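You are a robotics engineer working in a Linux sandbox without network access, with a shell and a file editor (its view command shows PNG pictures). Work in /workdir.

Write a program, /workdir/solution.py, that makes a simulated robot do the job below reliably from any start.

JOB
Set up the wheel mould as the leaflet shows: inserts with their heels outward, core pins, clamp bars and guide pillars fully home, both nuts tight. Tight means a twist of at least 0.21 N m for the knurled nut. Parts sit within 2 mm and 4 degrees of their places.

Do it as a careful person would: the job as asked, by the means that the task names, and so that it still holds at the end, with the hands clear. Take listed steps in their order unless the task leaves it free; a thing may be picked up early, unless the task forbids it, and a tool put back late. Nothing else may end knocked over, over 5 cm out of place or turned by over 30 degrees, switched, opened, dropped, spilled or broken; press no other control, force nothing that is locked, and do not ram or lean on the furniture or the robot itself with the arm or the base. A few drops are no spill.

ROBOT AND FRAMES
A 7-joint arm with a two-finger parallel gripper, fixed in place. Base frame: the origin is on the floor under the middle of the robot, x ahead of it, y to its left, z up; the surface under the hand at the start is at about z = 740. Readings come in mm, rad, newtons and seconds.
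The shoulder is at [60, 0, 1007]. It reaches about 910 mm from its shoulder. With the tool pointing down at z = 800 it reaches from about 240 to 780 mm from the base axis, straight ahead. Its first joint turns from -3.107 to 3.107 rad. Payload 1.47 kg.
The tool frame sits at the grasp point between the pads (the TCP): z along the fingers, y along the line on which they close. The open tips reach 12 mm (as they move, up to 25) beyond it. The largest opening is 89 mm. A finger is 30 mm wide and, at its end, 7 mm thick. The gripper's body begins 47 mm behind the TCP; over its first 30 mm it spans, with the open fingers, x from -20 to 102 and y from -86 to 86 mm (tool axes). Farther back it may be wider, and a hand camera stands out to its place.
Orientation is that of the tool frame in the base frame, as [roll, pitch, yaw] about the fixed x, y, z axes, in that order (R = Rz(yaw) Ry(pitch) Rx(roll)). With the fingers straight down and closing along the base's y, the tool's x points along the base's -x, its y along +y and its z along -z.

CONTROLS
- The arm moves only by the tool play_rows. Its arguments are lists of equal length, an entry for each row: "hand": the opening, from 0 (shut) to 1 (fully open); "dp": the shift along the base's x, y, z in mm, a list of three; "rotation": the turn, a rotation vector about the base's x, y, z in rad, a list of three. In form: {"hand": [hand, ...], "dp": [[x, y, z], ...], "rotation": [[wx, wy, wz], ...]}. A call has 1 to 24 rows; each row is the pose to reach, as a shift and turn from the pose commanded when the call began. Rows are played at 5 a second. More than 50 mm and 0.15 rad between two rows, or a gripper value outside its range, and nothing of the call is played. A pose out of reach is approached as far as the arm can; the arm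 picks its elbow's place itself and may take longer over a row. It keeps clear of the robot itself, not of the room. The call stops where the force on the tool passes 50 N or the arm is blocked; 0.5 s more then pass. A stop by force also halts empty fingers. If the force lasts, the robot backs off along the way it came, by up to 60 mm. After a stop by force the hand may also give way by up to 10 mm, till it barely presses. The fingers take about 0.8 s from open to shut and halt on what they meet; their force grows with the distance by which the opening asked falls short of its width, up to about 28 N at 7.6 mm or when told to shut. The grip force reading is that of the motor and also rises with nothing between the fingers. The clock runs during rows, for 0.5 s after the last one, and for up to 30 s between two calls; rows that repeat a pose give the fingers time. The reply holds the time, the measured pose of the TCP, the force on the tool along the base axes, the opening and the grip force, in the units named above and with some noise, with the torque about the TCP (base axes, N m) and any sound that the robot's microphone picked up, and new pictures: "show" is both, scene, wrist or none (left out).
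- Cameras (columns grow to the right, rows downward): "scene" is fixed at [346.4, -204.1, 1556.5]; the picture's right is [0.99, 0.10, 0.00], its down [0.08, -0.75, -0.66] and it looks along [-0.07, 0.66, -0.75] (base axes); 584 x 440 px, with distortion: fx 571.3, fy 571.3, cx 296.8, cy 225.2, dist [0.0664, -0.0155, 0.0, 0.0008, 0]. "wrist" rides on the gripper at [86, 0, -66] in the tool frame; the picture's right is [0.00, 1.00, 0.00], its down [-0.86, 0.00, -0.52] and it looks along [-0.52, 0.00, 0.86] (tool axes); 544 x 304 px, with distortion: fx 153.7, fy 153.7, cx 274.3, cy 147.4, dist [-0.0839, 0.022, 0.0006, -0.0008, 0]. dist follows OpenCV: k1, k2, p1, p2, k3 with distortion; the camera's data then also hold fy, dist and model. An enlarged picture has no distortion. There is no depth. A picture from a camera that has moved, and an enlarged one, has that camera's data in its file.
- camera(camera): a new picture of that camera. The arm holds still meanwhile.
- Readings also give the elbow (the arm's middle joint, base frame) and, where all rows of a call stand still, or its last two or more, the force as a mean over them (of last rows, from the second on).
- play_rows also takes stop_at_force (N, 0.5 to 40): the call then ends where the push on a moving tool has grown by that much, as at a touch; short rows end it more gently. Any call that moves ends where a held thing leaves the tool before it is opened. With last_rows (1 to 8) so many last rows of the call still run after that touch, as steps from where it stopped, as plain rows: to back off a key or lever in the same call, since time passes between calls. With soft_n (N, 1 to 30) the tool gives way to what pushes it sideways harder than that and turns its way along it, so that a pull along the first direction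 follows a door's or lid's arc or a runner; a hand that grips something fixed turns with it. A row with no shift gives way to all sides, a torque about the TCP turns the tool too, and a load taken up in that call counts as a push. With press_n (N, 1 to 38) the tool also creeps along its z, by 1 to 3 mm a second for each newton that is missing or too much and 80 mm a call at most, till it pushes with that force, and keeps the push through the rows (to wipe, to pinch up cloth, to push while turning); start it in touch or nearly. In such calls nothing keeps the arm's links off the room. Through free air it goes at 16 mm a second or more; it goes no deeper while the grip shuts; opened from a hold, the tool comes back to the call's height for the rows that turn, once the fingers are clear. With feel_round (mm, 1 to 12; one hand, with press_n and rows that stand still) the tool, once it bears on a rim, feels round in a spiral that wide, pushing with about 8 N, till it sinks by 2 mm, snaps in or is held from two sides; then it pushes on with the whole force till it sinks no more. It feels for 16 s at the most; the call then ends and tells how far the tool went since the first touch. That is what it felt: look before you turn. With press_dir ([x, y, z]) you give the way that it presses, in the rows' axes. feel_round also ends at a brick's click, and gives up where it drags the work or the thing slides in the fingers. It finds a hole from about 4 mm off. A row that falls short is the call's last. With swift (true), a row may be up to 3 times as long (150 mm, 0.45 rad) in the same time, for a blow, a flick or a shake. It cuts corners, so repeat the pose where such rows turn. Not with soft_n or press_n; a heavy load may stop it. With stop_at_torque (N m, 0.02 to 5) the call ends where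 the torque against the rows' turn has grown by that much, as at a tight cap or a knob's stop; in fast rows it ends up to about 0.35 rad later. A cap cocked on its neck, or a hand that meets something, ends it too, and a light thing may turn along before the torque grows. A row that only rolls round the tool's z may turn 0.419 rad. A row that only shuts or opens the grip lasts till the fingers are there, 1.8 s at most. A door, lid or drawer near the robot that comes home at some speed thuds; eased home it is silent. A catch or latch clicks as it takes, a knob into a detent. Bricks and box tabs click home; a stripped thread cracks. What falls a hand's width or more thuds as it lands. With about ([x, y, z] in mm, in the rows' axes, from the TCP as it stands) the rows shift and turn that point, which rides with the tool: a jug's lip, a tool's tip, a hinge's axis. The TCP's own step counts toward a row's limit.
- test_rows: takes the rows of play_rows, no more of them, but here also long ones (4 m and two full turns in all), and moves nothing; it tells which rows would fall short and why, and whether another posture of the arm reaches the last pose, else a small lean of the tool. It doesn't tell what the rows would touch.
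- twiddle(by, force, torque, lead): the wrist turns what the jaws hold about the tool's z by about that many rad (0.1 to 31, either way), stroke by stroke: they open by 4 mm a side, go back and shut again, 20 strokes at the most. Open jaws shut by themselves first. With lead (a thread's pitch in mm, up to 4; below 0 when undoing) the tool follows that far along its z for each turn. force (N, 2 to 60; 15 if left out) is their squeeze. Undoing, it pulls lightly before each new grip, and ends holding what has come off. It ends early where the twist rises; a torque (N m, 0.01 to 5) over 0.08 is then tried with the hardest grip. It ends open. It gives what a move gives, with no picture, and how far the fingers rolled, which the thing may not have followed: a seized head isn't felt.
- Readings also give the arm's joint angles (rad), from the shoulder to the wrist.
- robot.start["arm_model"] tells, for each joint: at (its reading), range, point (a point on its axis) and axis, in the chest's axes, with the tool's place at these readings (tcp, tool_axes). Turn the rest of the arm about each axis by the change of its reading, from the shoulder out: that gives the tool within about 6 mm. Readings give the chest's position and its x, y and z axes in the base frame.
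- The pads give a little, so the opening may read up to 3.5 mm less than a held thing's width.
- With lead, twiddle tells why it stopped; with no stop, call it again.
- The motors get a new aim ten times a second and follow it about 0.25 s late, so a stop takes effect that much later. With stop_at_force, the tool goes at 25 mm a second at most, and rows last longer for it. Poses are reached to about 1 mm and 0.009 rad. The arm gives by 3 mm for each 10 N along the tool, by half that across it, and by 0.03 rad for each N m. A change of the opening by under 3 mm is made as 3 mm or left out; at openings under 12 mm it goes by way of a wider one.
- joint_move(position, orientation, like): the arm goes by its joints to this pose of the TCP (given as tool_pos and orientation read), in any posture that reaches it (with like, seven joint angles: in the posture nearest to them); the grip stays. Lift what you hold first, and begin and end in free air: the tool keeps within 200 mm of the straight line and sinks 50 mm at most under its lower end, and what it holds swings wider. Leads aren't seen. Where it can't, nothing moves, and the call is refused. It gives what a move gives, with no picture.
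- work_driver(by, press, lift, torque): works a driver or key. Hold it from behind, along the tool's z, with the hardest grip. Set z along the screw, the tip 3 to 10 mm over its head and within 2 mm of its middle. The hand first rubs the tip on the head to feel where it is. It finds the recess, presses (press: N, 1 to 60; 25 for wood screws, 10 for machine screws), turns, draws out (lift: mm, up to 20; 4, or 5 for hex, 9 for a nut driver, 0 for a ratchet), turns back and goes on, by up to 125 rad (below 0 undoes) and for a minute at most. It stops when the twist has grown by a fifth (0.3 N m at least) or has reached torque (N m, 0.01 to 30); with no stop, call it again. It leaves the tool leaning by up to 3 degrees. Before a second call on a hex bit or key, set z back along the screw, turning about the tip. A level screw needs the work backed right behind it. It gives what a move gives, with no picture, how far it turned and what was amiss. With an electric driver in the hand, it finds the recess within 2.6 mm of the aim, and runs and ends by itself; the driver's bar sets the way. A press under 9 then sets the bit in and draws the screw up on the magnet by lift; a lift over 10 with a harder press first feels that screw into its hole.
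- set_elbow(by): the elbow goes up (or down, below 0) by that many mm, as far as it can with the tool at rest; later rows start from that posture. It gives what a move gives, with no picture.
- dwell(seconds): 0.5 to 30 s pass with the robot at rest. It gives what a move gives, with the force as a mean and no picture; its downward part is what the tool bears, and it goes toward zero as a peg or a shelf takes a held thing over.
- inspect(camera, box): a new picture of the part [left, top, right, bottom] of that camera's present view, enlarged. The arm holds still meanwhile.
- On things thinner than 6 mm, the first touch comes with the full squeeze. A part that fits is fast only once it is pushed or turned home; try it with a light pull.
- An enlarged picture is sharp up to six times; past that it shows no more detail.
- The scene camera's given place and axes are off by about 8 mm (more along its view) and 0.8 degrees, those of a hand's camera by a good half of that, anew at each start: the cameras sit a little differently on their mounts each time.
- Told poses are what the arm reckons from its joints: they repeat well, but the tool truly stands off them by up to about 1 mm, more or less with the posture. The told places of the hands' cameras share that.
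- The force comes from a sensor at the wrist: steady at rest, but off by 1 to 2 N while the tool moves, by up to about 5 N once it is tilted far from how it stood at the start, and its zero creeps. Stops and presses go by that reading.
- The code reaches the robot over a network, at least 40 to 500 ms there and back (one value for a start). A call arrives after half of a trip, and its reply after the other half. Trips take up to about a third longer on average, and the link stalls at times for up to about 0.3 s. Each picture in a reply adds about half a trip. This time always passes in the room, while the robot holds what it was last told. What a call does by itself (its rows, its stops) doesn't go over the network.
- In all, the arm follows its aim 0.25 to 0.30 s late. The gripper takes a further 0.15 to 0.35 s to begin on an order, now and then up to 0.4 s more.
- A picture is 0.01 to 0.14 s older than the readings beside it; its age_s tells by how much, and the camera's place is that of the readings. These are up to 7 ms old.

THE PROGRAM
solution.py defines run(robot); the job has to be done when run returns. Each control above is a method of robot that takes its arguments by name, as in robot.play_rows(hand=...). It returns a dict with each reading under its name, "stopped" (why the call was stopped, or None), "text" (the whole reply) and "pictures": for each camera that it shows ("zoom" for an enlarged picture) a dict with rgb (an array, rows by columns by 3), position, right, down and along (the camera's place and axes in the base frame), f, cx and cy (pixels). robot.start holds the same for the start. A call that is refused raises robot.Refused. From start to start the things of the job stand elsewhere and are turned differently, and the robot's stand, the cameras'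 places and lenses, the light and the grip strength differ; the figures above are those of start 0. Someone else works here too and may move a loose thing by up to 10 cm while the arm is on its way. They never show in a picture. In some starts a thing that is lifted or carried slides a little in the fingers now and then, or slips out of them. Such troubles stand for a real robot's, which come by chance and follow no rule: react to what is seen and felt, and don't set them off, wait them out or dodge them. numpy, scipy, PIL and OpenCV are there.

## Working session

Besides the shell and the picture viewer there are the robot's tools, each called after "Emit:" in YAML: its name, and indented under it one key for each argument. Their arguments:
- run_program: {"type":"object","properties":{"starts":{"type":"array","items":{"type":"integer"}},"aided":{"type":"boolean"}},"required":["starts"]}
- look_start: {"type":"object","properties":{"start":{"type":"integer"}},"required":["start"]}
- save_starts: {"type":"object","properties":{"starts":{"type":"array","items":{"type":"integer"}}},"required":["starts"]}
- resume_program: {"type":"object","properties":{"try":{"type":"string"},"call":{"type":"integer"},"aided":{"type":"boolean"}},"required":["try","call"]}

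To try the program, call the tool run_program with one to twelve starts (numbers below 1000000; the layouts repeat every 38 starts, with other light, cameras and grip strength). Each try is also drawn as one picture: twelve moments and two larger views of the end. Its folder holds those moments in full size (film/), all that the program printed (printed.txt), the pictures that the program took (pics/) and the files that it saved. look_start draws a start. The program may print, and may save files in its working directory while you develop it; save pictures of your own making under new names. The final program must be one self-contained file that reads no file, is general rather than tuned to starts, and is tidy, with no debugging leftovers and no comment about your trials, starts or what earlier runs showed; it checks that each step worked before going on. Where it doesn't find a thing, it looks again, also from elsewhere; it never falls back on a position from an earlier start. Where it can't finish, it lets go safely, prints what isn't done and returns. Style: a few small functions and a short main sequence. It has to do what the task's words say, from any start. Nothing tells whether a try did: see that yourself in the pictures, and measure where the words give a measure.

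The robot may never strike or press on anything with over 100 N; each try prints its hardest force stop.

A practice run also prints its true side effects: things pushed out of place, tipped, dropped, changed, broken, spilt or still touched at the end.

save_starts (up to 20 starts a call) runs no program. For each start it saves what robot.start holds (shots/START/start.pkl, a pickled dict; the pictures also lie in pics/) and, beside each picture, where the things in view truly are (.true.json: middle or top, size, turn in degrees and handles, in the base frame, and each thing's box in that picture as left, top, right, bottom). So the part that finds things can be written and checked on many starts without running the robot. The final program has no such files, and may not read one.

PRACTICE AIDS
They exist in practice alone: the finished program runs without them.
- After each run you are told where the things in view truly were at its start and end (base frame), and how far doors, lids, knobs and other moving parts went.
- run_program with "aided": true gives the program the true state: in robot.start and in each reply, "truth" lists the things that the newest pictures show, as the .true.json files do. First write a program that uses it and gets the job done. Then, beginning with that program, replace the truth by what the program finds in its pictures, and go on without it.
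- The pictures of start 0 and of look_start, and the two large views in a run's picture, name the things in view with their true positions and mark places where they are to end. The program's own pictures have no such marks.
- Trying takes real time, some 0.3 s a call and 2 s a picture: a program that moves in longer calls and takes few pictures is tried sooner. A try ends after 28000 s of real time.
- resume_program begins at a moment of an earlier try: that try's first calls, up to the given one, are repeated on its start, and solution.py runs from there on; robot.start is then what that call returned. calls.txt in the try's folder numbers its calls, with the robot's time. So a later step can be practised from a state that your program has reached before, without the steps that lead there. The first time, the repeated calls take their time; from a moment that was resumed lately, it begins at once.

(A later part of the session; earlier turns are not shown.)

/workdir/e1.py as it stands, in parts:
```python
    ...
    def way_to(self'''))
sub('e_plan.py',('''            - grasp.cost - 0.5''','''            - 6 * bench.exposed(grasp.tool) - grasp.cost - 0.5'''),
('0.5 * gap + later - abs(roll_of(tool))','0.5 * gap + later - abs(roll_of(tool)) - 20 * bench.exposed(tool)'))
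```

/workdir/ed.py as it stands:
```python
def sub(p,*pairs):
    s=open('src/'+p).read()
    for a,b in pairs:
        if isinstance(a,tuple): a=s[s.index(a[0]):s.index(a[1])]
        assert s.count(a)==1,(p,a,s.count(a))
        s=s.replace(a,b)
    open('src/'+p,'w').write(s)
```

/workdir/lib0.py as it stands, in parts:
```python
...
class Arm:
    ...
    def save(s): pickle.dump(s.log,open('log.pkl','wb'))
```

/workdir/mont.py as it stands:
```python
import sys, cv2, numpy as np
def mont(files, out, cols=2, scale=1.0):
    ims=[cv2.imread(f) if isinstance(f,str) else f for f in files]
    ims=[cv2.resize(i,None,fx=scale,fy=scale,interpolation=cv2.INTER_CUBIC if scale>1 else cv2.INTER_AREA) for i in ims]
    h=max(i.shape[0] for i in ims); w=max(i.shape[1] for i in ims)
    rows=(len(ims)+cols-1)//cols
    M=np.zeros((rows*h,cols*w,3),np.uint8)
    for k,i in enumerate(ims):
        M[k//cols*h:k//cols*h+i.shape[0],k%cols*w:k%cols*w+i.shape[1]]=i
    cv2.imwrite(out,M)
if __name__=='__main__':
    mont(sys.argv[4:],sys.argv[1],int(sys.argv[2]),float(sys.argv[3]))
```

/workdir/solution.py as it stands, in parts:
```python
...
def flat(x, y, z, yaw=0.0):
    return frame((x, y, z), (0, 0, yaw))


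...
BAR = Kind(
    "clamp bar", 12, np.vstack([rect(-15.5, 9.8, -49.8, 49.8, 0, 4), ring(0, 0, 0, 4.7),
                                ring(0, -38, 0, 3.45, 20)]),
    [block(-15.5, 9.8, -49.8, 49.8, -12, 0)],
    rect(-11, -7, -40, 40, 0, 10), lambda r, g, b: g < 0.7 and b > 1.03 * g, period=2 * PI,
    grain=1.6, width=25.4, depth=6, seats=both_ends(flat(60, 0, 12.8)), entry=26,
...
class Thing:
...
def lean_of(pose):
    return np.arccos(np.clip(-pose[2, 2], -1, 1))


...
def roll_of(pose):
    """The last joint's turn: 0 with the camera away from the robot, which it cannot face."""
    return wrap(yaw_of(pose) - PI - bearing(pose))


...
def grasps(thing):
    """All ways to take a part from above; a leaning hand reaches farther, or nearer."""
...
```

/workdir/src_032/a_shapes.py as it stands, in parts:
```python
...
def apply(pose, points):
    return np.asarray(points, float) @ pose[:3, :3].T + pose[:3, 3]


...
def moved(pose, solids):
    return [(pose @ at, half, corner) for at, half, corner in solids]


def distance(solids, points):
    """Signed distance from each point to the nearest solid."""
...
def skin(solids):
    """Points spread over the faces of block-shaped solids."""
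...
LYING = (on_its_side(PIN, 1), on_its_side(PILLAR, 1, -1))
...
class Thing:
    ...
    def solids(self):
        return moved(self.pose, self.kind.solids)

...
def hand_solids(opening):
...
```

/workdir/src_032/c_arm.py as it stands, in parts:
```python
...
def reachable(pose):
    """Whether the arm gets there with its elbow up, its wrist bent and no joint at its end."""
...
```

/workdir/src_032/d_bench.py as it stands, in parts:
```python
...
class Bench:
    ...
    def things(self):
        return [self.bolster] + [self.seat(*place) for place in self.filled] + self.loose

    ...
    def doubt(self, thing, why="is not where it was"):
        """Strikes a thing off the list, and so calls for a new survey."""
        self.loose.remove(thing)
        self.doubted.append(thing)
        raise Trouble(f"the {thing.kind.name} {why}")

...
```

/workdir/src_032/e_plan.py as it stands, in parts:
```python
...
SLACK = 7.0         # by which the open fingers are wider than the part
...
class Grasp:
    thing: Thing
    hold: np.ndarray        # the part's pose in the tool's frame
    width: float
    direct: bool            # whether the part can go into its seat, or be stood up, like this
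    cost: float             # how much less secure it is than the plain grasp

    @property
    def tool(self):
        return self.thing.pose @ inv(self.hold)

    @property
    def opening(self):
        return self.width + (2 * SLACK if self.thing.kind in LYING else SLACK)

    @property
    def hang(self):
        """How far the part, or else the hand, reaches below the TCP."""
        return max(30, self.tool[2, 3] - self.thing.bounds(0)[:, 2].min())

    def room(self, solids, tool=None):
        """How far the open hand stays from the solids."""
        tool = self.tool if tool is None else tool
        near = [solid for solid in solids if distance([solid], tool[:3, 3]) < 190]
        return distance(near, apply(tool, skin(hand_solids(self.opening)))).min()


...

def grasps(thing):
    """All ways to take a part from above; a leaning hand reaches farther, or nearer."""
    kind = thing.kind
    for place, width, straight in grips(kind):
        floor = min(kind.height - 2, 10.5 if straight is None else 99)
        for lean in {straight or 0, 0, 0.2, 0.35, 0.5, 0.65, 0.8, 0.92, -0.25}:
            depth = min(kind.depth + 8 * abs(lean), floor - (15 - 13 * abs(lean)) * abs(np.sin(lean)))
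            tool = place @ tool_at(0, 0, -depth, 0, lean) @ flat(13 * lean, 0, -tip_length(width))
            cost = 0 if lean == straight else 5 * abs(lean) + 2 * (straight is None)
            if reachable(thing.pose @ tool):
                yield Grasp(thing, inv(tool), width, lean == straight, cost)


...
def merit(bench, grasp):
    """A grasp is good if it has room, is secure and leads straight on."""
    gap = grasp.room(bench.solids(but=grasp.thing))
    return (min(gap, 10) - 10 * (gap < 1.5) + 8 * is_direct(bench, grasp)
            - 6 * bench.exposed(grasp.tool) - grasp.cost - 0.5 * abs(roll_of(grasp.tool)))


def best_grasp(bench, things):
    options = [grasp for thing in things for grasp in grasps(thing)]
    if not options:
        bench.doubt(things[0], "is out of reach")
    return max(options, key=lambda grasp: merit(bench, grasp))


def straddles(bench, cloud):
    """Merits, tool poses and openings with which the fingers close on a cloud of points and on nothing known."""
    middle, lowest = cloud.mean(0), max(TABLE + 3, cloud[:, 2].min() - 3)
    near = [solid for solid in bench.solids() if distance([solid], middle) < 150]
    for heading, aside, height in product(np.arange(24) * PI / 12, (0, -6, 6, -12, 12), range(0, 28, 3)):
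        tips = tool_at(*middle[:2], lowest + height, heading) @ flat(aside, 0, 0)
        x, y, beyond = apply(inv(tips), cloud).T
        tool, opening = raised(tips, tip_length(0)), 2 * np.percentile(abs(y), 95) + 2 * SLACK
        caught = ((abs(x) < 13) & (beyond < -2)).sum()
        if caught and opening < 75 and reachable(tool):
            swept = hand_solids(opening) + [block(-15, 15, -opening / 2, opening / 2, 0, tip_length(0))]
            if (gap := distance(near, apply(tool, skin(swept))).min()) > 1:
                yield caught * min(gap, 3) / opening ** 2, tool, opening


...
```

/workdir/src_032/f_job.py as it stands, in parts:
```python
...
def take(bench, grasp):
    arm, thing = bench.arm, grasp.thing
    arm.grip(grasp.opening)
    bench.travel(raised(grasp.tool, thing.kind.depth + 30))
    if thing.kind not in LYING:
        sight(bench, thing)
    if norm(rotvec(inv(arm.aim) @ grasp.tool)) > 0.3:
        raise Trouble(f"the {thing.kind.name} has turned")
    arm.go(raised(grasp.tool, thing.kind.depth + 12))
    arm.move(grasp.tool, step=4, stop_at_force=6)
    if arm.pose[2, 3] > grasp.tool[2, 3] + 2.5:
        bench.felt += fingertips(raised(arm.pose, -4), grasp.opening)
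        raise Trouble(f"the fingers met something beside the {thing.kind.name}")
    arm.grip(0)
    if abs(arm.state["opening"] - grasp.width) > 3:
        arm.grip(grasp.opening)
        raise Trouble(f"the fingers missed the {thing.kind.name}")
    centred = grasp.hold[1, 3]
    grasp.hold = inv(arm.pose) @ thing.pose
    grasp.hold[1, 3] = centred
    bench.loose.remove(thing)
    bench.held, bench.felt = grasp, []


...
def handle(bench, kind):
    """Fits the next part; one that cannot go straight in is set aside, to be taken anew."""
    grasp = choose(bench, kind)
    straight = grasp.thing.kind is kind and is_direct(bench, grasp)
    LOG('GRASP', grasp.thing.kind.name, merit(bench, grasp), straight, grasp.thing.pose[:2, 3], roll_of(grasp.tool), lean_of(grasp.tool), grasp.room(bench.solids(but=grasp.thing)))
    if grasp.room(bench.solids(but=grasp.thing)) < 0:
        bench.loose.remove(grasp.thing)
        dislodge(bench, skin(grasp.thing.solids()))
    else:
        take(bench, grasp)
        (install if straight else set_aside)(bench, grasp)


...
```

View /workdir/v/a.png

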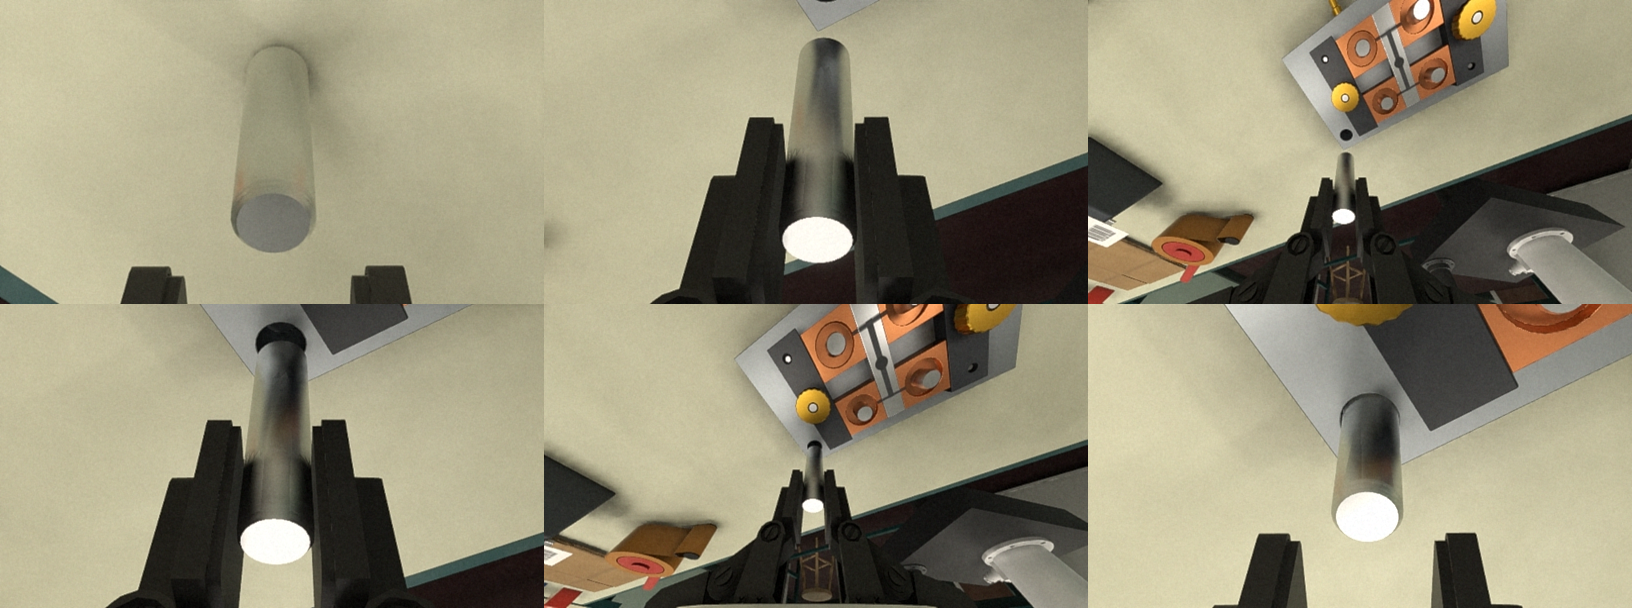

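```bash
cd /workdir && cat src/b_vision.py; python3 - <<'E'
from PIL import Image
import glob
fs=sorted(glob.glob('runs/033_start27/pics/*_zoom.png'),key=lambda f:int(f.split('/')[-1].split('_')[0]))[-12:-6]
W=Image.new('RGB',(544*3,304*2))
for i,f in enumerate(fs):
    im=Image.open(f).resize((544,304)); W.paste(im,(544*(i%3),304*(i//3)))
W.save('v/a.png'); print(fs)
E
```

```text
# ---------------------------------------------------------------- seeing

CLOSE = (5, 3, 1.5, 0.7, 0.4)   # reaches of a fit in a close picture


class View:
    """A picture and its camera. `mount` corrects the camera's told pose, `blind` hides."""

    def __init__(self, picture, mount=np.eye(4), blind=()):
        self.told = np.eye(4)
        self.told[:3] = np.transpose([picture[k] for k in ("right", "down", "along", "position")])
        self.pose, self.blind = self.told @ mount, list(blind)
        self.f, self.centre = picture["f"], np.array([picture["cx"], picture["cy"]])
        self.dist = picture.get("dist", (0, 0))
        self.rgb = picture["rgb"]
        self.image = cv2.GaussianBlur(self.rgb.astype(np.float32), (0, 0), 0.7)
        self.size = np.array(self.rgb.shape[1::-1])

    @property
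    def middle(self):
        """The point of the bench top at which the camera looks."""
        return self.pose[:3, 3] + self.pose[:3, 2] * (TABLE - self.pose[2, 3]) / self.pose[2, 2]

    def project(self, points):
        local = (points - self.pose[:3, 3]) @ self.pose[:3, :3]
        ray = local[..., :2] / local[..., 2:].clip(1)
        r2 = (ray ** 2).sum(-1, keepdims=True).clip(None, 4)
        return ray * (1 + self.dist[0] * r2 + self.dist[1] * r2 ** 2) * self.f + self.centre

    def rays(self, pixels):
        lens = np.array([[self.f, 0, self.centre[0]], [0, self.f, self.centre[1]], [0, 0, 1]])
        local = cv2.undistortPoints(np.reshape(pixels, (-1, 1, 2)), lens, np.r_[self.dist[:2], 0.0, 0])
        rays = np.insert(local[:, 0], 2, 1, axis=1) @ self.pose[:3, :3].T
        return rays / norm(rays, axis=1, keepdims=True)

    def inside(self, pixels):
        return ((pixels > 3) & (pixels < self.size - 4)).all(-1)

    def sample(self, pixels):
        return cv2.remap(self.image, pixels.clip(-9, 9999).astype(np.float32), None,
                         cv2.INTER_LINEAR, borderMode=cv2.BORDER_REPLICATE)

    def sees(self, points, solids=()):
        rays = self.pose[:3, 3] - points
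        length = norm(rays, axis=1, keepdims=True)
        rays, shown = rays / length, self.inside(self.project(points))
        near = points[:, None] + rays[:, None] * np.geomspace(2, 70, 18)[:, None]
        far = points[:, None] + rays[:, None] * (length - np.arange(45, 150, 4)).clip(2)[..., None]
        return shown & (distance(solids, near).min(1) > -0.3) & (distance(self.blind, far).min(1) > 0)

    def edges_near(self, pixels, normals, reach):
        """Offset along each normal to the nearest clear edge, NaN where there is none."""
        steps = np.arange(-reach - 1.5, reach + 1.6, 0.5)
        across = pixels[:, None] + normals[:, None] * steps[:, None]
        along = (normals[:, ::-1] * (1.5, -1.5))[:, None]
        profile = sum(self.sample(across + k * along) for k in (-1, 0, 1)) / 3
        slope = norm(profile[:, 2:] - profile[:, :-2], axis=2)
        before, here, after, steps = slope[:, :-2], slope[:, 1:-1], slope[:, 2:], steps[2:-2]
        peak = (here >= before) & (here > after) & (here > 3.5)
        merit = peak * np.sqrt(here.clip(None, 30)) * np.exp(-(steps / reach) ** 2)
        best = np.arange(len(pixels)), merit.argmax(1)
        bend = (before - 2 * here + after)[best].clip(None, -1e-6)
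        return np.where(peak[best], steps[best[1]] + 0.25 * (before - after)[best] / bend, np.nan)

    def match(self, edges, pose, reach):
        """Pairs model edges with picture edges at most `reach` mm away."""
        points = apply(pose, edges[:, :3])
        pixels = self.project(points)
        tangents = self.project(points + 0.1 * edges[:, 3:] @ pose[:3, :3].T) - pixels
        normals = tangents[:, ::-1] * (1, -1) / norm(tangents, axis=1, keepdims=True).clip(1e-9)
        scale = self.f / norm(pose[:3, 3] - self.pose[:3, 3])
        return pixels, normals, self.edges_near(pixels, normals, max(2.0, reach * scale))

    def silhouette(self, solids, margin=1):
        mask = np.zeros(self.size[::-1], np.uint8)
        for at, (x, y, z), _ in solids:
            corners = self.project(around(at, x + margin, y + margin, (-z, z))).clip(-9999, 9999)
            cv2.fillConvexPoly(mask, cv2.convexHull(corners.astype(np.int32)), 1)
        return mask > 0

    def covers(self, mask, points):
        """Which points of a grid lie in a mask of the picture."""
        pixels = self.project(points).clip(-9, 9999).astype(np.float32)
        return cv2.remap(mask.astype(np.uint8), pixels, None, cv2.INTER_NEAREST)

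    def colour(self, pose, points):
        return np.median(self.sample(self.project(apply(pose, points[None, :, :3])))[0], axis=0)


def shifted(pose, by):
    return pose @ frame(by[:3], by[3:6])


def fit(kind, pose, views, spread, others=(), reaches=(3, 1.5, 0.7), mount=None):
    """Lays a kind's edges on those of the views, starting from `pose`.

    `spread` tells how far the pose may be off, as shifts and turns in its own axes. With
    `mount`, the spread of the camera's seat on the hand, the views' cameras are fitted too.
    """
    spread = np.concatenate([spread, () if mount is None else mount])
    cameras, x = [view.pose for view in views], np.zeros(len(spread))

    def place(x):
        if mount is not None:
            for view, camera in zip(views, cameras):
                view.pose = shifted(camera, (x * spread)[6:])
        return shifted(pose, x * spread)

    def misses(x):
        at = place(x)
        return np.concatenate([((view.project(apply(at, points)) - pixels) * normals).sum(1)
                               for view, points, pixels, normals in pairs])

    solids = moved(pose, kind.solids) + list(others)
    shown = [(view, kind.edges[view.sees(apply(pose, kind.edges[:, :3]), solids)]) for view in views]
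    total = sum(len(edges) for _, edges in shown)
    if total < 0.3 * len(kind.edges):
        return Thing(kind, pose, 0.0)
    for reach in reaches:
        pairs = []
        for view, edges in shown:
            if len(edges):
                pixels, normals, off = view.match(edges, place(x), reach)
                ok = ~np.isnan(off)
                pairs.append((view, edges[ok, :3], (pixels + normals * off[:, None])[ok], normals[ok]))
        slopes = np.stack([(misses(x + 1e-3 * e) - misses(x)) / 1e-3 for e in np.eye(len(x))], 1)
        miss = misses(x)
        if len(miss) < 8:
            return Thing(kind, pose, 0.0)
        for _ in range(8):
            noise = max(0.35, 1.5 * np.median(abs(miss)))
            weighted = slopes.T / (noise ** 2 + miss ** 2) / 4
            step = -np.linalg.solve(weighted @ slopes + np.eye(len(x)), weighted @ miss + x)
            x, miss = x + step, miss + slopes @ step
    tolerance = np.concatenate([
        np.full(len(points), max(0.8, kind.rough * view.f / norm(pose[:3, 3] - view.pose[:3, 3])))
        for view, points, _, _ in pairs])
    return Thing(kind, place(x), (abs(miss) < tolerance).sum() / total)


def level_grid(centre, span, z, grain):
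    steps = np.arange(-span, span, grain)
    x, y = np.meshgrid(centre[0] + steps, centre[1] + steps)
    return np.stack([x, y, np.full_like(x, z)], -1)


def edge_field(view, grid):
    """The view's edge directions, as doubled angles, at the points of a grid."""
    pixels = view.project(grid)
    image = cv2.GaussianBlur(view.sample(pixels), (0, 0), 0.7)
    slope = cv2.Sobel(image, cv2.CV_32F, 1, 0) + 1j * cv2.Sobel(image, cv2.CV_32F, 0, 1)
    field = (slope ** 2).sum(-1) * view.inside(pixels)
    return (field / (abs(field) + 30 ** 2)).astype(np.complex64)


def likely_places(kind, view, z, centre, span, count):
    """Poses near `centre` at which the outline of the kind's top face shows best."""
    grain, top = kind.grain, kind.edges[kind.edges[:, 2] == 0]
    grid = level_grid(centre, span, z, grain)
    field = edge_field(view, grid)
    half = int(norm(top[:, :2], axis=1).max() / grain) + 2
    yaws = np.linspace(0, kind.period, max(1, int(kind.period * half / 2.5)), endpoint=False)
    best, best_yaw = np.zeros(field.shape, np.float32), np.zeros(field.shape)
    for yaw in yaws:
        spots = (top[:, 0] + 1j * top[:, 1]) * np.exp(1j * yaw) / grain
        kernel = np.zeros((2 * half + 1,) * 2, complex)
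        np.add.at(kernel, (np.rint(spots.imag).astype(int) + half, np.rint(spots.real).astype(int) + half),
                  -((top[:, 3] + 1j * top[:, 4]) * np.exp(1j * yaw)) ** 2 / len(top))
        score = sum(cv2.filter2D(part(field), -1, part(kernel), borderType=cv2.BORDER_CONSTANT)
                    for part in (np.real, np.imag))
        best_yaw[score > best] = yaw
        best = np.maximum(best, score)
    peaks = np.argwhere((best == cv2.dilate(best, np.ones((9, 9)))) & (best > 0.25))
    peaks = sorted(map(tuple, peaks), key=lambda peak: -best[peak])[:count]
    return [Thing(kind, flat(*grid[peak], best_yaw[peak]), best[peak]) for peak in peaks]


def blobs(view, mask, grid):
    """The points of a grid that lie in a mask of the picture, blob by blob."""
    count, labels = cv2.connectedComponents(cv2.morphologyEx(view.covers(mask, grid), cv2.MORPH_OPEN, np.ones((3, 3))))
    return [grid[labels == label, :2] for label in range(1, count)]


def rough_places(kind, view, tint):
    """Poses at which a view shows the kind's colour and outline; a tumbled nut goes by its size."""
    if kind.upright is NUT:
        grid = level_grid(view.middle, 300, TABLE + kind.height / 2, 1)
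        return [Thing(kind, flat(*blob.mean(0), TABLE + kind.height))
                for blob in blobs(view, brass(*np.moveaxis(view.image / tint, 2, 0)), grid) if 150 < len(blob) < 1000]
    return [guess for guess in likely_places(kind, view, TABLE + kind.height, view.middle, 300, 40)
            if guess.score > 0.35 and kind.colour(*view.colour(guess.pose, kind.patch) / tint)]


def lying_in(view, tint, centre, span, others):
    """Pins and pillars on their sides. They mirror the bench, but for a steely band on top."""
    _, green, blue = np.moveaxis(view.image / tint, 2, 0)
    steely = (blue > 1.02 * green + 0.02) & ~view.silhouette(others + view.blind)
    for band in blobs(view, steely, level_grid(centre, span, TABLE + 11, 0.7)):
        axes = np.linalg.eigh(np.cov(band.T))[1]
        across, along = ((band - band.mean(0)) @ axes).T
        middle = (along.min() + along.max()) / 2
        foot = axes[:, 1] * np.copysign(1, middle)
        for kind in LYING:
            misfit = abs(np.ptp(along) - kind.upright.height)
            if misfit < 6 and 1.2 < across.std() < kind.width / 4:
                x, y = band.mean(0) + middle * axes[:, 1]
                yield Thing(kind, flat(x, y, TABLE + kind.height, np.arctan2(foot[1], foot[0])), 1 - misfit / 15)


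def changes(befores, views, known, come_or_gone, least_volume):
    """Clouds of points that look different in two series of views, apart from the known solids."""
    centre = np.mean([view.middle for view in views], axis=0)
    grid = np.vstack([level_grid(centre, 450, TABLE + z, 3) for z in range(6, 80, 3)])
    changed, same = [], []
    for before, view in zip(befores, views):
        then, now = before.project(grid), view.project(grid)
        hidden = view.covers(view.silhouette(come_or_gone + view.blind, 2), grid)
        telling = before.inside(then) & view.inside(now) & (hidden == 0)
        gain = np.log((view.sample(now) + 15) / (before.sample(then) + 15))
        gain -= np.median(gain[telling], axis=0)
        changed.append(telling & ((gain.min(-1) < -0.13) | (gain.max(-1) > 0.3)))
        same.append(telling & (abs(gain).max(-1) < 0.07))
    filled = np.sum(changed, axis=0) > 1
    points = grid[filled]
    denied = np.any([flags[filled] & view.sees(points, known) for flags, view in zip(same, views)], axis=0)
    filled[filled] = ~denied & (distance(known + come_or_gone, points) > 5)
    labels = ndimage.label(filled.reshape(-1, grid.shape[1], grid.shape[1]))[0].reshape(filled.shape)
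    return [grid[labels == label] for label in np.flatnonzero(np.bincount(labels[filled]) * 3 ** 3 > least_volume)]


def refit(thing, views, others=(), slack=3.0):
    """The thing, standing as before, laid on its edges in the views."""
    spread = (slack, slack, 0, 0, 0, 0.05 if thing.kind.period else 0)
    return fit(thing.kind, thing.pose, views, spread, others, (slack, slack / 2, 0.7))


def darkness(thing, view):
    """How much darker the thing is where it should bear its mark than to either side."""
    if thing.kind.mark is None:
        return 1.0
    mark, *sides = (view.colour(thing.pose @ flat(0, y, 0), thing.kind.mark)[0] for y in (0, -4, 4))
    return max(0, 1 - mark / max(min(sides), 1))


def best_twin(thing, view, others=()):
    return max((refit(Thing(thing.kind, thing.pose @ twin), [view], others) for twin in thing.kind.twins),
               key=lambda twin: twin.score + darkness(twin, view))


def confirmed(thing, view):
    return thing.score > (0.65 if thing.kind in TUMBLED else 0.55) and darkness(thing, view) > 0.12


def feature_points(views):
    """Points in space that show in two of the views."""
    sift, seen, points = cv2.SIFT_create(contrastThreshold=0.015), [], [np.zeros((0, 3))]
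    for view in views:
        marks, looks = sift.detectAndCompute(cv2.cvtColor(view.rgb, cv2.COLOR_RGB2GRAY), None)
        if len(marks) > 2:
            seen.append((view.pose[:3, 3], view.rays([mark.pt for mark in marks]), looks))
    for (a, rays_a, looks_a), (b, rays_b, looks_b) in combinations(seen, 2):
        pairs = [one for one, two in cv2.BFMatcher().knnMatch(looks_a, looks_b, 2)
                 if one.distance < 0.8 * two.distance]
        u, w = rays_a[[pair.queryIdx for pair in pairs]], rays_b[[pair.trainIdx for pair in pairs]]
        across = np.cross(u, w)
        sine2 = (across ** 2).sum(1).clip(1e-9)
        s, t = ((np.cross(b - a, ray) * across).sum(1) / sine2 for ray in (w, u))
        near, far = a + u * s[:, None], b + w * t[:, None]
        points.append(near[(norm(near - far, axis=1) < 0.008 * s) & (t > 120) & (sine2 > 0.01)])
    return np.vstack(points)


def find_leaflet(views):
    """The leaflet stands in the steep, sloping plane on which most feature points lie."""
    points = feature_points(views)
    points = points[(points[:, 2] > TABLE + 30) & (points[:, 2] < TABLE + 300)]
    if len(points) < 25:
        return None
    trios = points[np.random.default_rng(0).integers(len(points), size=(3, 2000))]
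    normals = np.cross(trios[1] - trios[0], trios[2] - trios[0])
    normals /= norm(normals, axis=1, keepdims=True).clip(1e-9)
    on = abs(normals @ points.T - (normals * trios[0]).sum(1, keepdims=True)) < 4
    face = points[on[(on.sum(1) * (abs(abs(normals[:, 2]) - 0.45) < 0.2)).argmax()]]
    normal = np.linalg.svd(face - face.mean(0), full_matrices=False)[2][2]
    normal *= np.sign(normal[2])
    pose = flat(*face.mean(0), np.arctan2(normal[0], -normal[1])) @ frame(turn=(np.arccos(normal[2]), 0, 0))
    pose = pose @ flat(0, (TABLE - pose[2, 3]) / pose[2, 1], 0)
    left, right = np.percentile(apply(inv(pose), face)[:, 0], (5, 95))
    shifts = np.linspace(right - 210, left + 210, 40)
    return max((fit(LEAFLET, pose @ flat(shift, 0, 0), views, (2, 2, 2, 0.01, 0.01, 0), reaches=(4, 2))
                for shift in shifts), key=lambda found: found.score)
['runs/033_start27/pics/714_zoom.png', 'runs/033_start27/pics/717_zoom.png', 'runs/033_start27/pics/718_zoom.png', 'runs/033_start27/pics/726_zoom.png', 'runs/033_start27/pics/729_zoom.png', 'runs/033_start27/pics/730_zoom.png']
```

View /workdir/v/a.png

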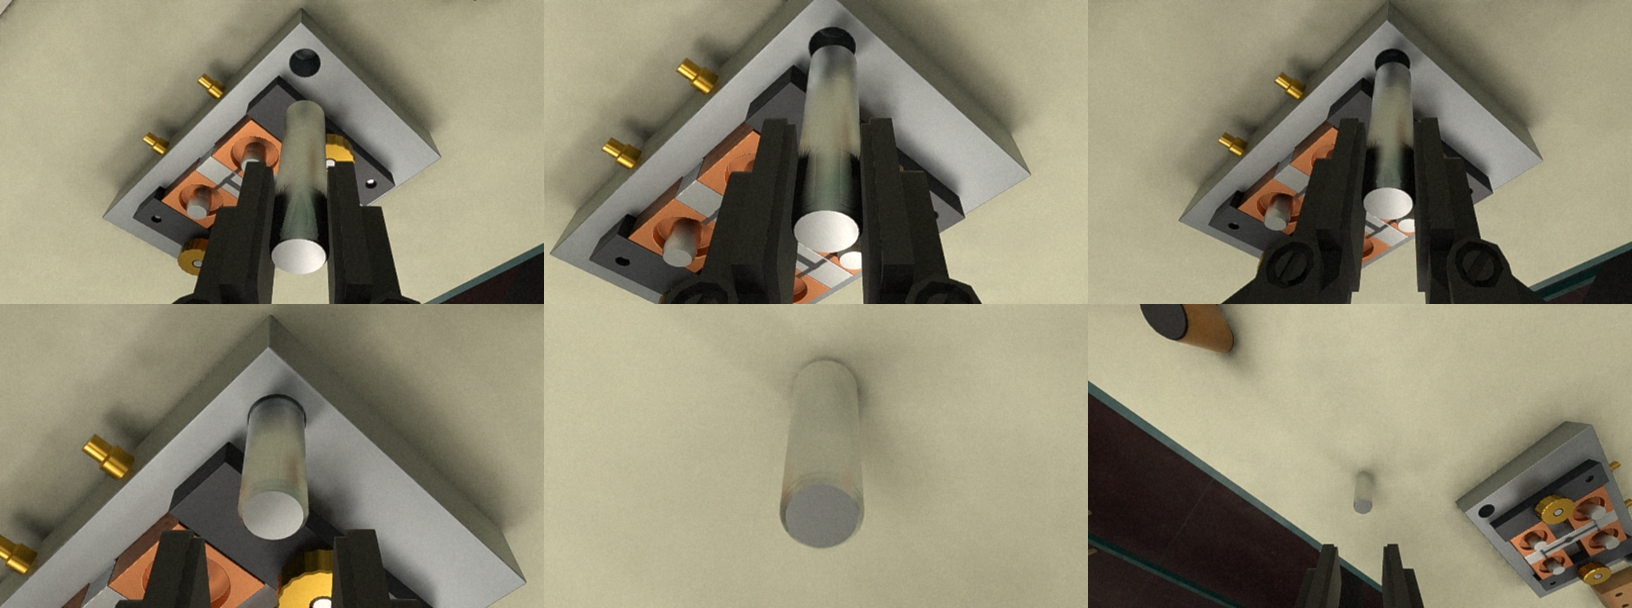

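```bash
cd /workdir && cp -r src src_033 && cp solution.py sol_033_clean.py && cat > t36.py <<'E'
import importlib.util,sys
spec=importlib.util.spec_from_file_location('S','sol_033_clean.py');S=importlib.util.module_from_spec(spec);sys.modules['S']=S;spec.loader.exec_module(S)
from S import *
np.set_printoptions(precision=2,suppress=True)
for r in (720,740,772,800,830):
  b=np.radians(82)
  print('r',r)
  for yaw in (82,78,62,52,42):
    out=[]
    for skew in (0,.35,-.35,.7,-.7):
        t=Thing(BAR,flat(60+r*np.cos(b),r*np.sin(b),752,np.radians(yaw)+skew))
        g=list(grasps(t))
        out.append((skew,sorted({(round(float(lean_of(x.tool)),2),round(float(roll_of(x.tool)),1)) for x in g})[:2]))
    print('  yaw',yaw,[o for o in out if o[1]])
E
python3 t36.py; cat util.py; ls shots | tr '\n' ' '
```

```text
r 720
  yaw 82 [(0.35, [(0.2, -1.2), (0.25, 1.9)]), (-0.35, [(0.2, 1.2), (0.25, -1.9)]), (0.7, [(0.2, -0.9), (0.25, 2.3)]), (-0.7, [(0.2, 0.9), (0.25, -2.3)])]
  yaw 78 [(0.35, [(0.2, -1.3), (0.25, 1.8)]), (-0.35, [(0.2, 1.2), (0.25, -2.0)]), (0.7, [(0.2, -0.9), (0.25, 2.2)]), (-0.7, [(0.2, 0.8), (0.25, -2.3)])]
  yaw 62 [(0, [(0.2, 1.2), (0.25, -1.9)]), (-0.35, [(0.2, 0.9), (0.25, -2.3)]), (0.7, [(0.2, -1.2), (0.25, 1.9)]), (-0.7, [(0.2, 0.5), (0.25, -2.6)])]
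  yaw 52 [(0, [(0.2, 1.0), (0.25, -2.1)]), (0.35, [(0.35, 1.4), (0.5, 1.4)]), (-0.35, [(0.2, 0.7), (0.25, -2.4)]), (0.7, [(0.35, -1.4), (0.5, -1.4)]), (-0.7, [(0.2, 0.3), (0.25, -2.8)])]
  yaw 42 [(0, [(0.2, 0.9), (0.25, -2.3)]), (0.35, [(0.2, 1.2), (0.25, -1.9)]), (-0.35, [(0.2, 0.5), (0.25, -2.6)]), (-0.7, [(0.2, 0.2), (0.35, 0.2)])]
r 740
  yaw 82 [(0.35, [(0.5, -1.2), (0.65, -1.2)]), (-0.35, [(0.5, 1.2), (0.65, 1.2)]), (0.7, [(0.2, -0.9), (0.25, 2.3)]), (-0.7, [(0.2, 0.9), (0.25, -2.3)])]
  yaw 78 [(-0.35, [(0.35, 1.2), (0.5, 1.2)]), (0.7, [(0.25, 2.2), (0.35, -0.9)]), (-0.7, [(0.2, 0.8), (0.25, -2.3)])]
  yaw 62 [(0, [(0.5, 1.2), (0.65, 1.2)]), (-0.35, [(0.2, 0.9), (0.25, -2.3)]), (0.7, [(0.5, -1.2), (0.65, -1.2)]), (-0.7, [(0.2, 0.5), (0.25, -2.6)])]
  yaw 52 [(0, [(0.35, 1.1), (0.5, 1.1)]), (-0.35, [(0.2, 0.7), (0.25, -2.4)]), (-0.7, [(0.2, 0.3), (0.25, -2.8)])]
  yaw 42 [(0, [(0.2, 0.9), (0.25, -2.3)]), (0.35, [(0.5, 1.2), (0.65, 1.2)]), (-0.35, [(0.2, 0.5), (0.25, -2.6)]), (-0.7, [(0.2, 0.2), (0.35, 0.2)])]
r 772
  yaw 82 [(0.7, [(0.5, -0.9), (0.65, -0.9)]), (-0.7, [(0.5, 0.9), (0.65, 0.9)])]
  yaw 78 [(0.7, [(0.5, -0.9), (0.65, -0.9)]), (-0.7, [(0.5, 0.8), (0.65, 0.8)])]
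  yaw 62 [(-0.35, [(0.5, 0.9), (0.65, 0.9)]), (-0.7, [(0.35, 0.5), (0.5, 0.5)])]
  yaw 52 [(0, [(0.65, 1.1), (0.8, 1.1)]), (-0.35, [(0.35, 0.7), (0.5, 0.7)]), (-0.7, [(0.35, 0.3), (0.5, 0.3)])]
  yaw 42 [(0, [(0.5, 0.9), (0.65, 0.9)]), (-0.35, [(0.35, 0.5), (0.5, 0.5)]), (-0.7, [(0.35, 0.2), (0.5, 0.2)])]
r 800
  yaw 82 [(0.7, [(0.8, -0.9), (0.92, -0.9)]), (-0.7, [(0.8, 0.9), (0.92, 0.9)])]
  yaw 78 [(0.7, [(0.92, -1.0)]), (-0.7, [(0.65, 0.8), (0.8, 0.8)])]
  yaw 62 [(-0.35, [(0.8, 0.9), (0.92, 0.9)]), (-0.7, [(0.5, 0.5), (0.65, 0.5)])]
  yaw 52 [(-0.35, [(0.65, 0.7), (0.8, 0.7)]), (-0.7, [(0.5, 0.3), (0.65, 0.3)])]
  yaw 42 [(0, [(0.8, 0.9), (0.92, 0.9)]), (-0.35, [(0.5, 0.5), (0.65, 0.5)]), (-0.7, [(0.5, 0.2)])]
r 830
  yaw 82 []
  yaw 78 []
  yaw 62 [(-0.7, [(0.8, 0.5)])]
  yaw 52 [(-0.35, [(0.92, 0.7)]), (-0.7, [(0.65, 0.3)])]
  yaw 42 [(-0.35, [(0.8, 0.5)]), (-0.7, [(0.65, 0.2)])]
import pickle,json,time,glob,sys
from mont import mont
exec(''.join(open(f).read() for f in sorted(glob.glob('src/[a-e]_*.py'))))
np.set_printoptions(precision=2,suppress=True,linewidth=200)
NAMES={'cavity insert':INSERT,'core pin':PIN,'clamp bar':BAR,'guide pillar':PILLAR,'knurled nut':NUT,'core pin holder':HOLDER}
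def truth(s):
    t=json.load(open(f'shots/{s%38}/pics/000_scene.true.json'))['things']; o=[]
    for x in t:
        k=NAMES.get(x['name'])
        if k:
            p=flat(*x['centre'][:2],x['foot_top_z'][1],np.radians(x['yaw']))@flat({INSERT:-3,BAR:2.85}.get(k,0),0,0); o.append(Thing(k,p))
    return o
def pose_of(st): return frame(st['tool_pos'],Rotation.from_euler('xyz',st['orientation']).as_rotvec())
def load(run):
    L=pickle.load(open(f'runs/{run}/log.pkl','rb'))
    for n,k,o in L:
        for p in o.get('pictures',{}).values():
            if p['rgb'].ndim<3: p['rgb']=cv2.imdecode(p['rgb'],1)
    return L
def views_of(run,mount=np.eye(4)):
    L=load(run); V=[]
    for i,(n,k,o) in enumerate(L):
        if 'tool_pos' in o: st=o
        if n in('camera','inspect'):
            v=View(list(o['pictures'].values())[0],mount,moved(pose_of(st),hand_solids(st['opening'])[4:])); v.call=i; v.st=st; v.n=n; V.append(v)
    return V
def show(v,things=(),k=1.5):
    im=cv2.resize(v.rgb[...,::-1],None,fx=k,fy=k,interpolation=cv2.INTER_CUBIC)
    for t in things:
        P=apply(t.pose,t.kind.edges[:,:3]); P=P if t.kind.upright else P[v.sees(P,t.solids())]
        for u in v.project(P): cv2.circle(im,tuple(np.round(((u+.5)*k-.5)*8).astype(int).tolist()),6,(0,0,255),-1,cv2.LINE_AA,3)
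    return im

import re
def mount_of(run):
    l0=[l for l in open(f'runs/{run}/log.txt') if re.match(r'\[\d+\] 0\.\d',l)][0]
    n=[float(x) for x in re.findall(r'-?\d+\.?\d*',l0)]
    return frame(n[4:7],np.array(n[7:10])/1000),n[2:4]
def crop(v,t,things,r=22,k=7):
    u=v.project(t.pose[:3,3]); im=show(v,things,k); im=cv2.copyMakeBorder(im,r*k,r*k,r*k,r*k,cv2.BORDER_CONSTANT)
    x,y=(u*k).astype(int); return im[y:y+2*r*k,x:x+2*r*k]
0 1 10 11 12 13 14 15 16 17 18 19 2 3 4 5 6 7 8 9 
```

```bash
cd /workdir && python3 - <<'E'
from ed import sub
sub('e_plan.py',
('''    cost: float             # how much less secure it is than the plain grasp
''','''    cost: float             # how much less secure it is than the plain grasp
    skew: float = 0.0       # by which the closing fingers turn the part on the bench
'''),
('''        return self.thing.pose @ inv(self.hold)
''','''        return self.thing.pose @ flat(0, 0, 0, self.skew) @ inv(self.hold)
'''),
('''        return self.width + (2 * SLACK if self.thing.kind in LYING else SLACK)
''','''        return self.width + (2 * SLACK if self.thing.kind in LYING else SLACK) + 50 * abs(self.skew)
'''),
('''        """How far the open hand stays from the solids."""
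''','''        """How far the open hand, and a part that it turns, stay from the solids."""
'''),
('''        return distance(near, apply(tool, skin(hand_solids(self.opening)))).min()
''','''        turned = moved(self.hold, self.thing.kind.solids) if self.skew else []
        return distance(near, apply(tool, skin(hand_solids(self.opening) + turned))).min()
'''),
('def grasps(thing):','def grasps(thing, skew=0.0):'),
('''            if reachable(thing.pose @ tool):
                yield Grasp(thing, inv(tool), width, lean == straight, cost)
''','''            grasp = Grasp(thing, inv(tool), width, lean == straight and not skew, cost, skew)
            if reachable(grasp.tool):
                yield grasp
'''),
(('def best_grasp(bench, things):','def straddles('),'''def best_grasp(bench, things):
    """The best way to take one of the things; a far bar that lies crosswise can only be taken askew."""
    options = [grasp for thing in things for grasp in grasps(thing)]
    for skew in (0.35, 0.7):
        options = options or [grasp for thing in things if thing.kind is BAR
                              for way in (skew, -skew) for grasp in grasps(thing, way)]
    if not options:
        bench.doubt(things[0], "is out of reach")
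    return max(options, key=lambda grasp: merit(bench, grasp))


'''))
sub('f_job.py',
('''    grasp.hold = inv(arm.pose) @ thing.pose
    grasp.hold[1, 3] = centred
''','''    grasp.hold = inv(arm.pose) @ thing.pose @ flat(0, 0, 0, grasp.skew)
    grasp.hold[1, 3], grasp.skew = centred, 0.0
'''),
("grasp.room(bench.solids(but=grasp.thing)))\n    if grasp.room","grasp.room(bench.solids(but=grasp.thing)), grasp.skew)\n    if grasp.room"))
E
sh b.sh; cat s.sh; cat exp4.py | head -40
```

```text
1547 solution.py
for d in runs/$1_start*; do echo "== $d"; grep -E "TROUBLE|STOP|SOUND|aside|stray|straddle|set |feel|Trouble|Error" $d/log.txt | grep -v -E "twiddle the twist at|it sank and" | cut -c1-170; done

_take = take
_rng = np.random.default_rng(int(_time.time() * 1000) % 2**31)
DROPS = {INSERT: int(_rng.random() < 0.3), PIN: 2, BAR: int(_rng.random() < 0.5), NUT: 1, PILLAR: 1}
def take(bench, grasp):
    _take(bench, grasp)
    arm, kind = bench.arm, grasp.thing.kind
    if DROPS.get(kind) and not any(t.kind.upright for t in bench.loose) and len(bench.waiting(kind)) + 1 == len(bench.vacant(kind)):
        DROPS[kind] -= 1
        for _ in range(200):
            if _rng.random() < 0.6 or not bench.loose:
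                p = apply(bench.bolster.pose, (_rng.uniform(-100, 100), _rng.uniform(-62, 62), 0)); what = 'mould'
            else:
                t = bench.loose[_rng.integers(len(bench.loose))]; what = t.kind.name
                p = apply(t.pose, t.kind.edges[_rng.integers(len(t.kind.edges)), :3])
                if t.kind is PILLAR: continue
            tool = tool_at(*p[:2], CLEAR + grasp.hang, bearing(flat(*p)))
            if reachable(tool) and norm(p[:2] - SHOULDER[:2]) < 620: break
        LOG('TROUBLE DROP', kind.name, 'on', what, p[:2])
        bench.travel(tool, grasp.hang)
        if _rng.random() < 0.5:
            a = _rng.uniform(0, 2 * PI); d = flat(np.cos(a) * 20, np.sin(a) * 20, 0)
            arm.go(inv(d) @ inv(d) @ tool); arm.opening = 60
            arm.play([np.linalg.matrix_power(d, k) @ tool for k in (-1, 0, 1, 2, 2, 2)])
        arm.grip(60); arm.go(raised(arm.aim, 30))
        raise Trouble('deliberate drop')

_recover = recover
_N = [0]
def recover(bench, kind):
    _N[0] += 1
    if _N[0] > 22: raise KeyError('enough')
    _recover(bench, kind)
```

Emit:
run_program:
  starts: [28,66,104]

```text
start 28: the program ran to its end; ended at 1781 s after 887 calls; force stops 1, the hardest at 50 N; side effects: none; picture: runs/034_start28/film.png
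truly, at the start (base frame, mm): cavity insert middle [310.0, 278.0, 753.0], turned -31.0 degrees; core pin middle [615.0, 348.0, 755.0], turned -42.0 degrees; cavity insert middle [228.0, 411.0, 753.0], turned 166.0 degrees; core pin middle [498.0, 245.0, 755.0], turned -84.0 degrees; cavity insert middle [187.0, 566.0, 753.0], turned -154.0 degrees; core pin middle [544.0, 224.0, 755.0], turned 58.0 degrees; cavity insert middle [55.0, 575.0, 753.0], turned 175.0 degrees; core pin middle [237.0, 303.0, 755.0], turned 164.0 degrees; clamp bar middle [167.0, 765.0, 746.0], turned 78.0 degrees; guide pillar middle [169.0, 489.0, 775.0], turned -37.0 degrees; clamp bar middle [465.0, 513.0, 746.0], turned -118.0 degrees; guide pillar middle [101.0, 473.0, 775.0], turned -84.0 degrees; knurled nut middle [181.0, 342.0, 747.0], turned 67.0 degrees; knurled nut middle [369.0, 249.0, 747.0], turned -169.0 degrees; mould bolster middle [359.0, 458.0, 767.0], turned -45.0 degrees
truly, at the end (base frame, mm): cavity insert middle [314.0, 454.0, 767.0], turned 135.0 degrees; core pin middle [354.0, 490.0, 775.0], turned 33.0 degrees; cavity insert middle [393.0, 451.0, 767.0], turned -45.0 degrees; core pin middle [353.0, 416.0, 775.0], turned -9.0 degrees; cavity insert middle [355.0, 413.0, 767.0], turned -45.0 degrees; core pin middle [316.0, 451.0, 775.0], turned 43.0 degrees; cavity insert middle [352.0, 492.0, 767.0], turned 135.0 degrees; core pin middle [391.0, 454.0, 775.0], turned -151.0 degrees; clamp bar middle [313.0, 493.0, 774.0], turned 135.0 degrees; guide pillar middle [262.0, 482.0, 779.0], turned 5.0 degrees; clamp bar middle [394.0, 413.0, 774.0], turned -45.0 degrees; guide pillar middle [444.0, 424.0, 779.0], turned -113.0 degrees; knurled nut middle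 [311.0, 495.0, 787.0], turned 90.0 degrees; knurled nut middle [396.0, 410.0, 787.0], turned 120.0 degrees; mould bolster middle [359.0, 458.0, 767.0], turned -45.0 degrees; core pin holder middle [527.0, 336.0, 750.0], turned -45.0 degrees
The wheel mould is set up.
real 1007 calls 888

start 66: the program ran to its end; ended at 1501 s after 630 calls; force stops 0; side effects: none; picture: runs/034_start66/film.png
truly, at the start (base frame, mm): cavity insert middle [310.0, 278.0, 753.0], turned -31.0 degrees; core pin middle [615.0, 348.0, 755.0], turned -42.0 degrees; cavity insert middle [228.0, 411.0, 753.0], turned 166.0 degrees; core pin middle [498.0, 245.0, 755.0], turned -84.0 degrees; cavity insert middle [187.0, 566.0, 753.0], turned -154.0 degrees; core pin middle [544.0, 224.0, 755.0], turned 58.0 degrees; cavity insert middle [55.0, 575.0, 753.0], turned 175.0 degrees; core pin middle [237.0, 303.0, 755.0], turned 164.0 degrees; clamp bar middle [167.0, 765.0, 746.0], turned 78.0 degrees; guide pillar middle [169.0, 489.0, 775.0], turned -37.0 degrees; clamp bar middle [465.0, 513.0, 746.0], turned -118.0 degrees; guide pillar middle [101.0, 473.0, 775.0], turned -84.0 degrees; knurled nut middle [181.0, 342.0, 747.0], turned 67.0 degrees; knurled nut middle [369.0, 249.0, 747.0], turned -169.0 degrees; red tape gun middle [-90.0, 737.0, 769.0], turned -25.0 degrees; shipping label middle [49.0, 834.0, 815.0], turned -45.0 degrees
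truly, at the end (base frame, mm): cavity insert middle [314.0, 454.0, 767.0], turned 135.0 degrees; core pin middle [354.0, 490.0, 775.0], turned 34.0 degrees; cavity insert middle [393.0, 451.0, 767.0], turned -45.0 degrees; core pin middle [352.0, 416.0, 775.0], turned -9.0 degrees; cavity insert middle [354.0, 413.0, 767.0], turned -45.0 degrees; core pin middle [316.0, 453.0, 775.0], turned 133.0 degrees; cavity insert middle [352.0, 492.0, 767.0], turned 135.0 degrees; core pin middle [391.0, 454.0, 775.0], turned -151.0 degrees; clamp bar middle [313.0, 493.0, 774.0], turned 135.0 degrees; guide pillar middle [262.0, 482.0, 779.0], turned 9.0 degrees; clamp bar middle [394.0, 412.0, 774.0], turned -45.0 degrees; guide pillar middle [445.0, 424.0, 779.0], turned -69.0 degrees; knurled nut middle [311.0, 495.0, 787.0], turned 93.0 degrees; knurled nut middle [396.0, 410.0, 787.0], turned 120.0 degrees; mould bolster middle [359.0, 458.0, 767.0], turned -45.0 degrees; core pin holder middle [527.0, 336.0, 750.0], turned -45.0 degrees
The wheel mould is set up.
real 892 calls 631

start 104: the program ran to its end; ended at 3382 s after 1425 calls; force stops 0; side effects: none; picture: runs/034_start104/film.png
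truly, at the start (base frame, mm): cavity insert middle [310.0, 278.0, 753.0], turned -31.0 degrees; core pin middle [615.0, 348.0, 755.0], turned -42.0 degrees; cavity insert middle [228.0, 411.0, 753.0], turned 166.0 degrees; core pin middle [498.0, 245.0, 755.0], turned -84.0 degrees; cavity insert middle [187.0, 566.0, 753.0], turned -154.0 degrees; core pin middle [544.0, 224.0, 755.0], turned 58.0 degrees; cavity insert middle [55.0, 575.0, 753.0], turned 175.0 degrees; core pin middle [237.0, 303.0, 755.0], turned 164.0 degrees; clamp bar middle [167.0, 765.0, 746.0], turned 78.0 degrees; guide pillar middle [169.0, 489.0, 775.0], turned -37.0 degrees; clamp bar middle [465.0, 513.0, 746.0], turned -118.0 degrees; guide pillar middle [101.0, 473.0, 775.0], turned -84.0 degrees; knurled nut middle [181.0, 342.0, 747.0], turned 67.0 degrees; knurled nut middle [369.0, 249.0, 747.0], turned -169.0 degrees; mould bolster middle [359.0, 458.0, 767.0], turned -45.0 degrees; core pin holder middle [527.0, 336.0, 750.0], turned -45.0 degrees
truly, at the end (base frame, mm): cavity insert middle [313.0, 453.0, 767.0], turned 134.0 degrees; core pin middle [315.0, 451.0, 775.0], turned 154.0 degrees; cavity insert middle [392.0, 449.0, 767.0], turned -46.0 degrees; core pin middle [351.0, 414.0, 775.0], turned -9.0 degrees; cavity insert middle [353.0, 412.0, 767.0], turned -46.0 degrees; core pin middle [354.0, 489.0, 775.0], turned 132.0 degrees; cavity insert middle [352.0, 491.0, 767.0], turned 135.0 degrees; core pin middle [390.0, 452.0, 775.0], turned -154.0 degrees; clamp bar middle [313.0, 492.0, 774.0], turned 134.0 degrees; guide pillar middle [169.0, 489.0, 775.0], turned -37.0 degrees; clamp bar middle [392.0, 410.0, 774.0], turned -46.0 degrees; guide pillar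 middle [101.0, 473.0, 775.0], turned -84.0 degrees; knurled nut middle [311.0, 494.0, 787.0], turned 88.0 degrees; knurled nut middle [394.0, 408.0, 787.0], turned 113.0 degrees; mould bolster middle [358.0, 456.0, 767.0], turned -46.0 degrees; core pin holder middle [524.0, 333.0, 750.0], turned -42.0 degrees
Stopped, as the knurled nut is not home. Not fitted: 1 x knurled nut, 2 x guide pillar
real 1741 calls 1426
```

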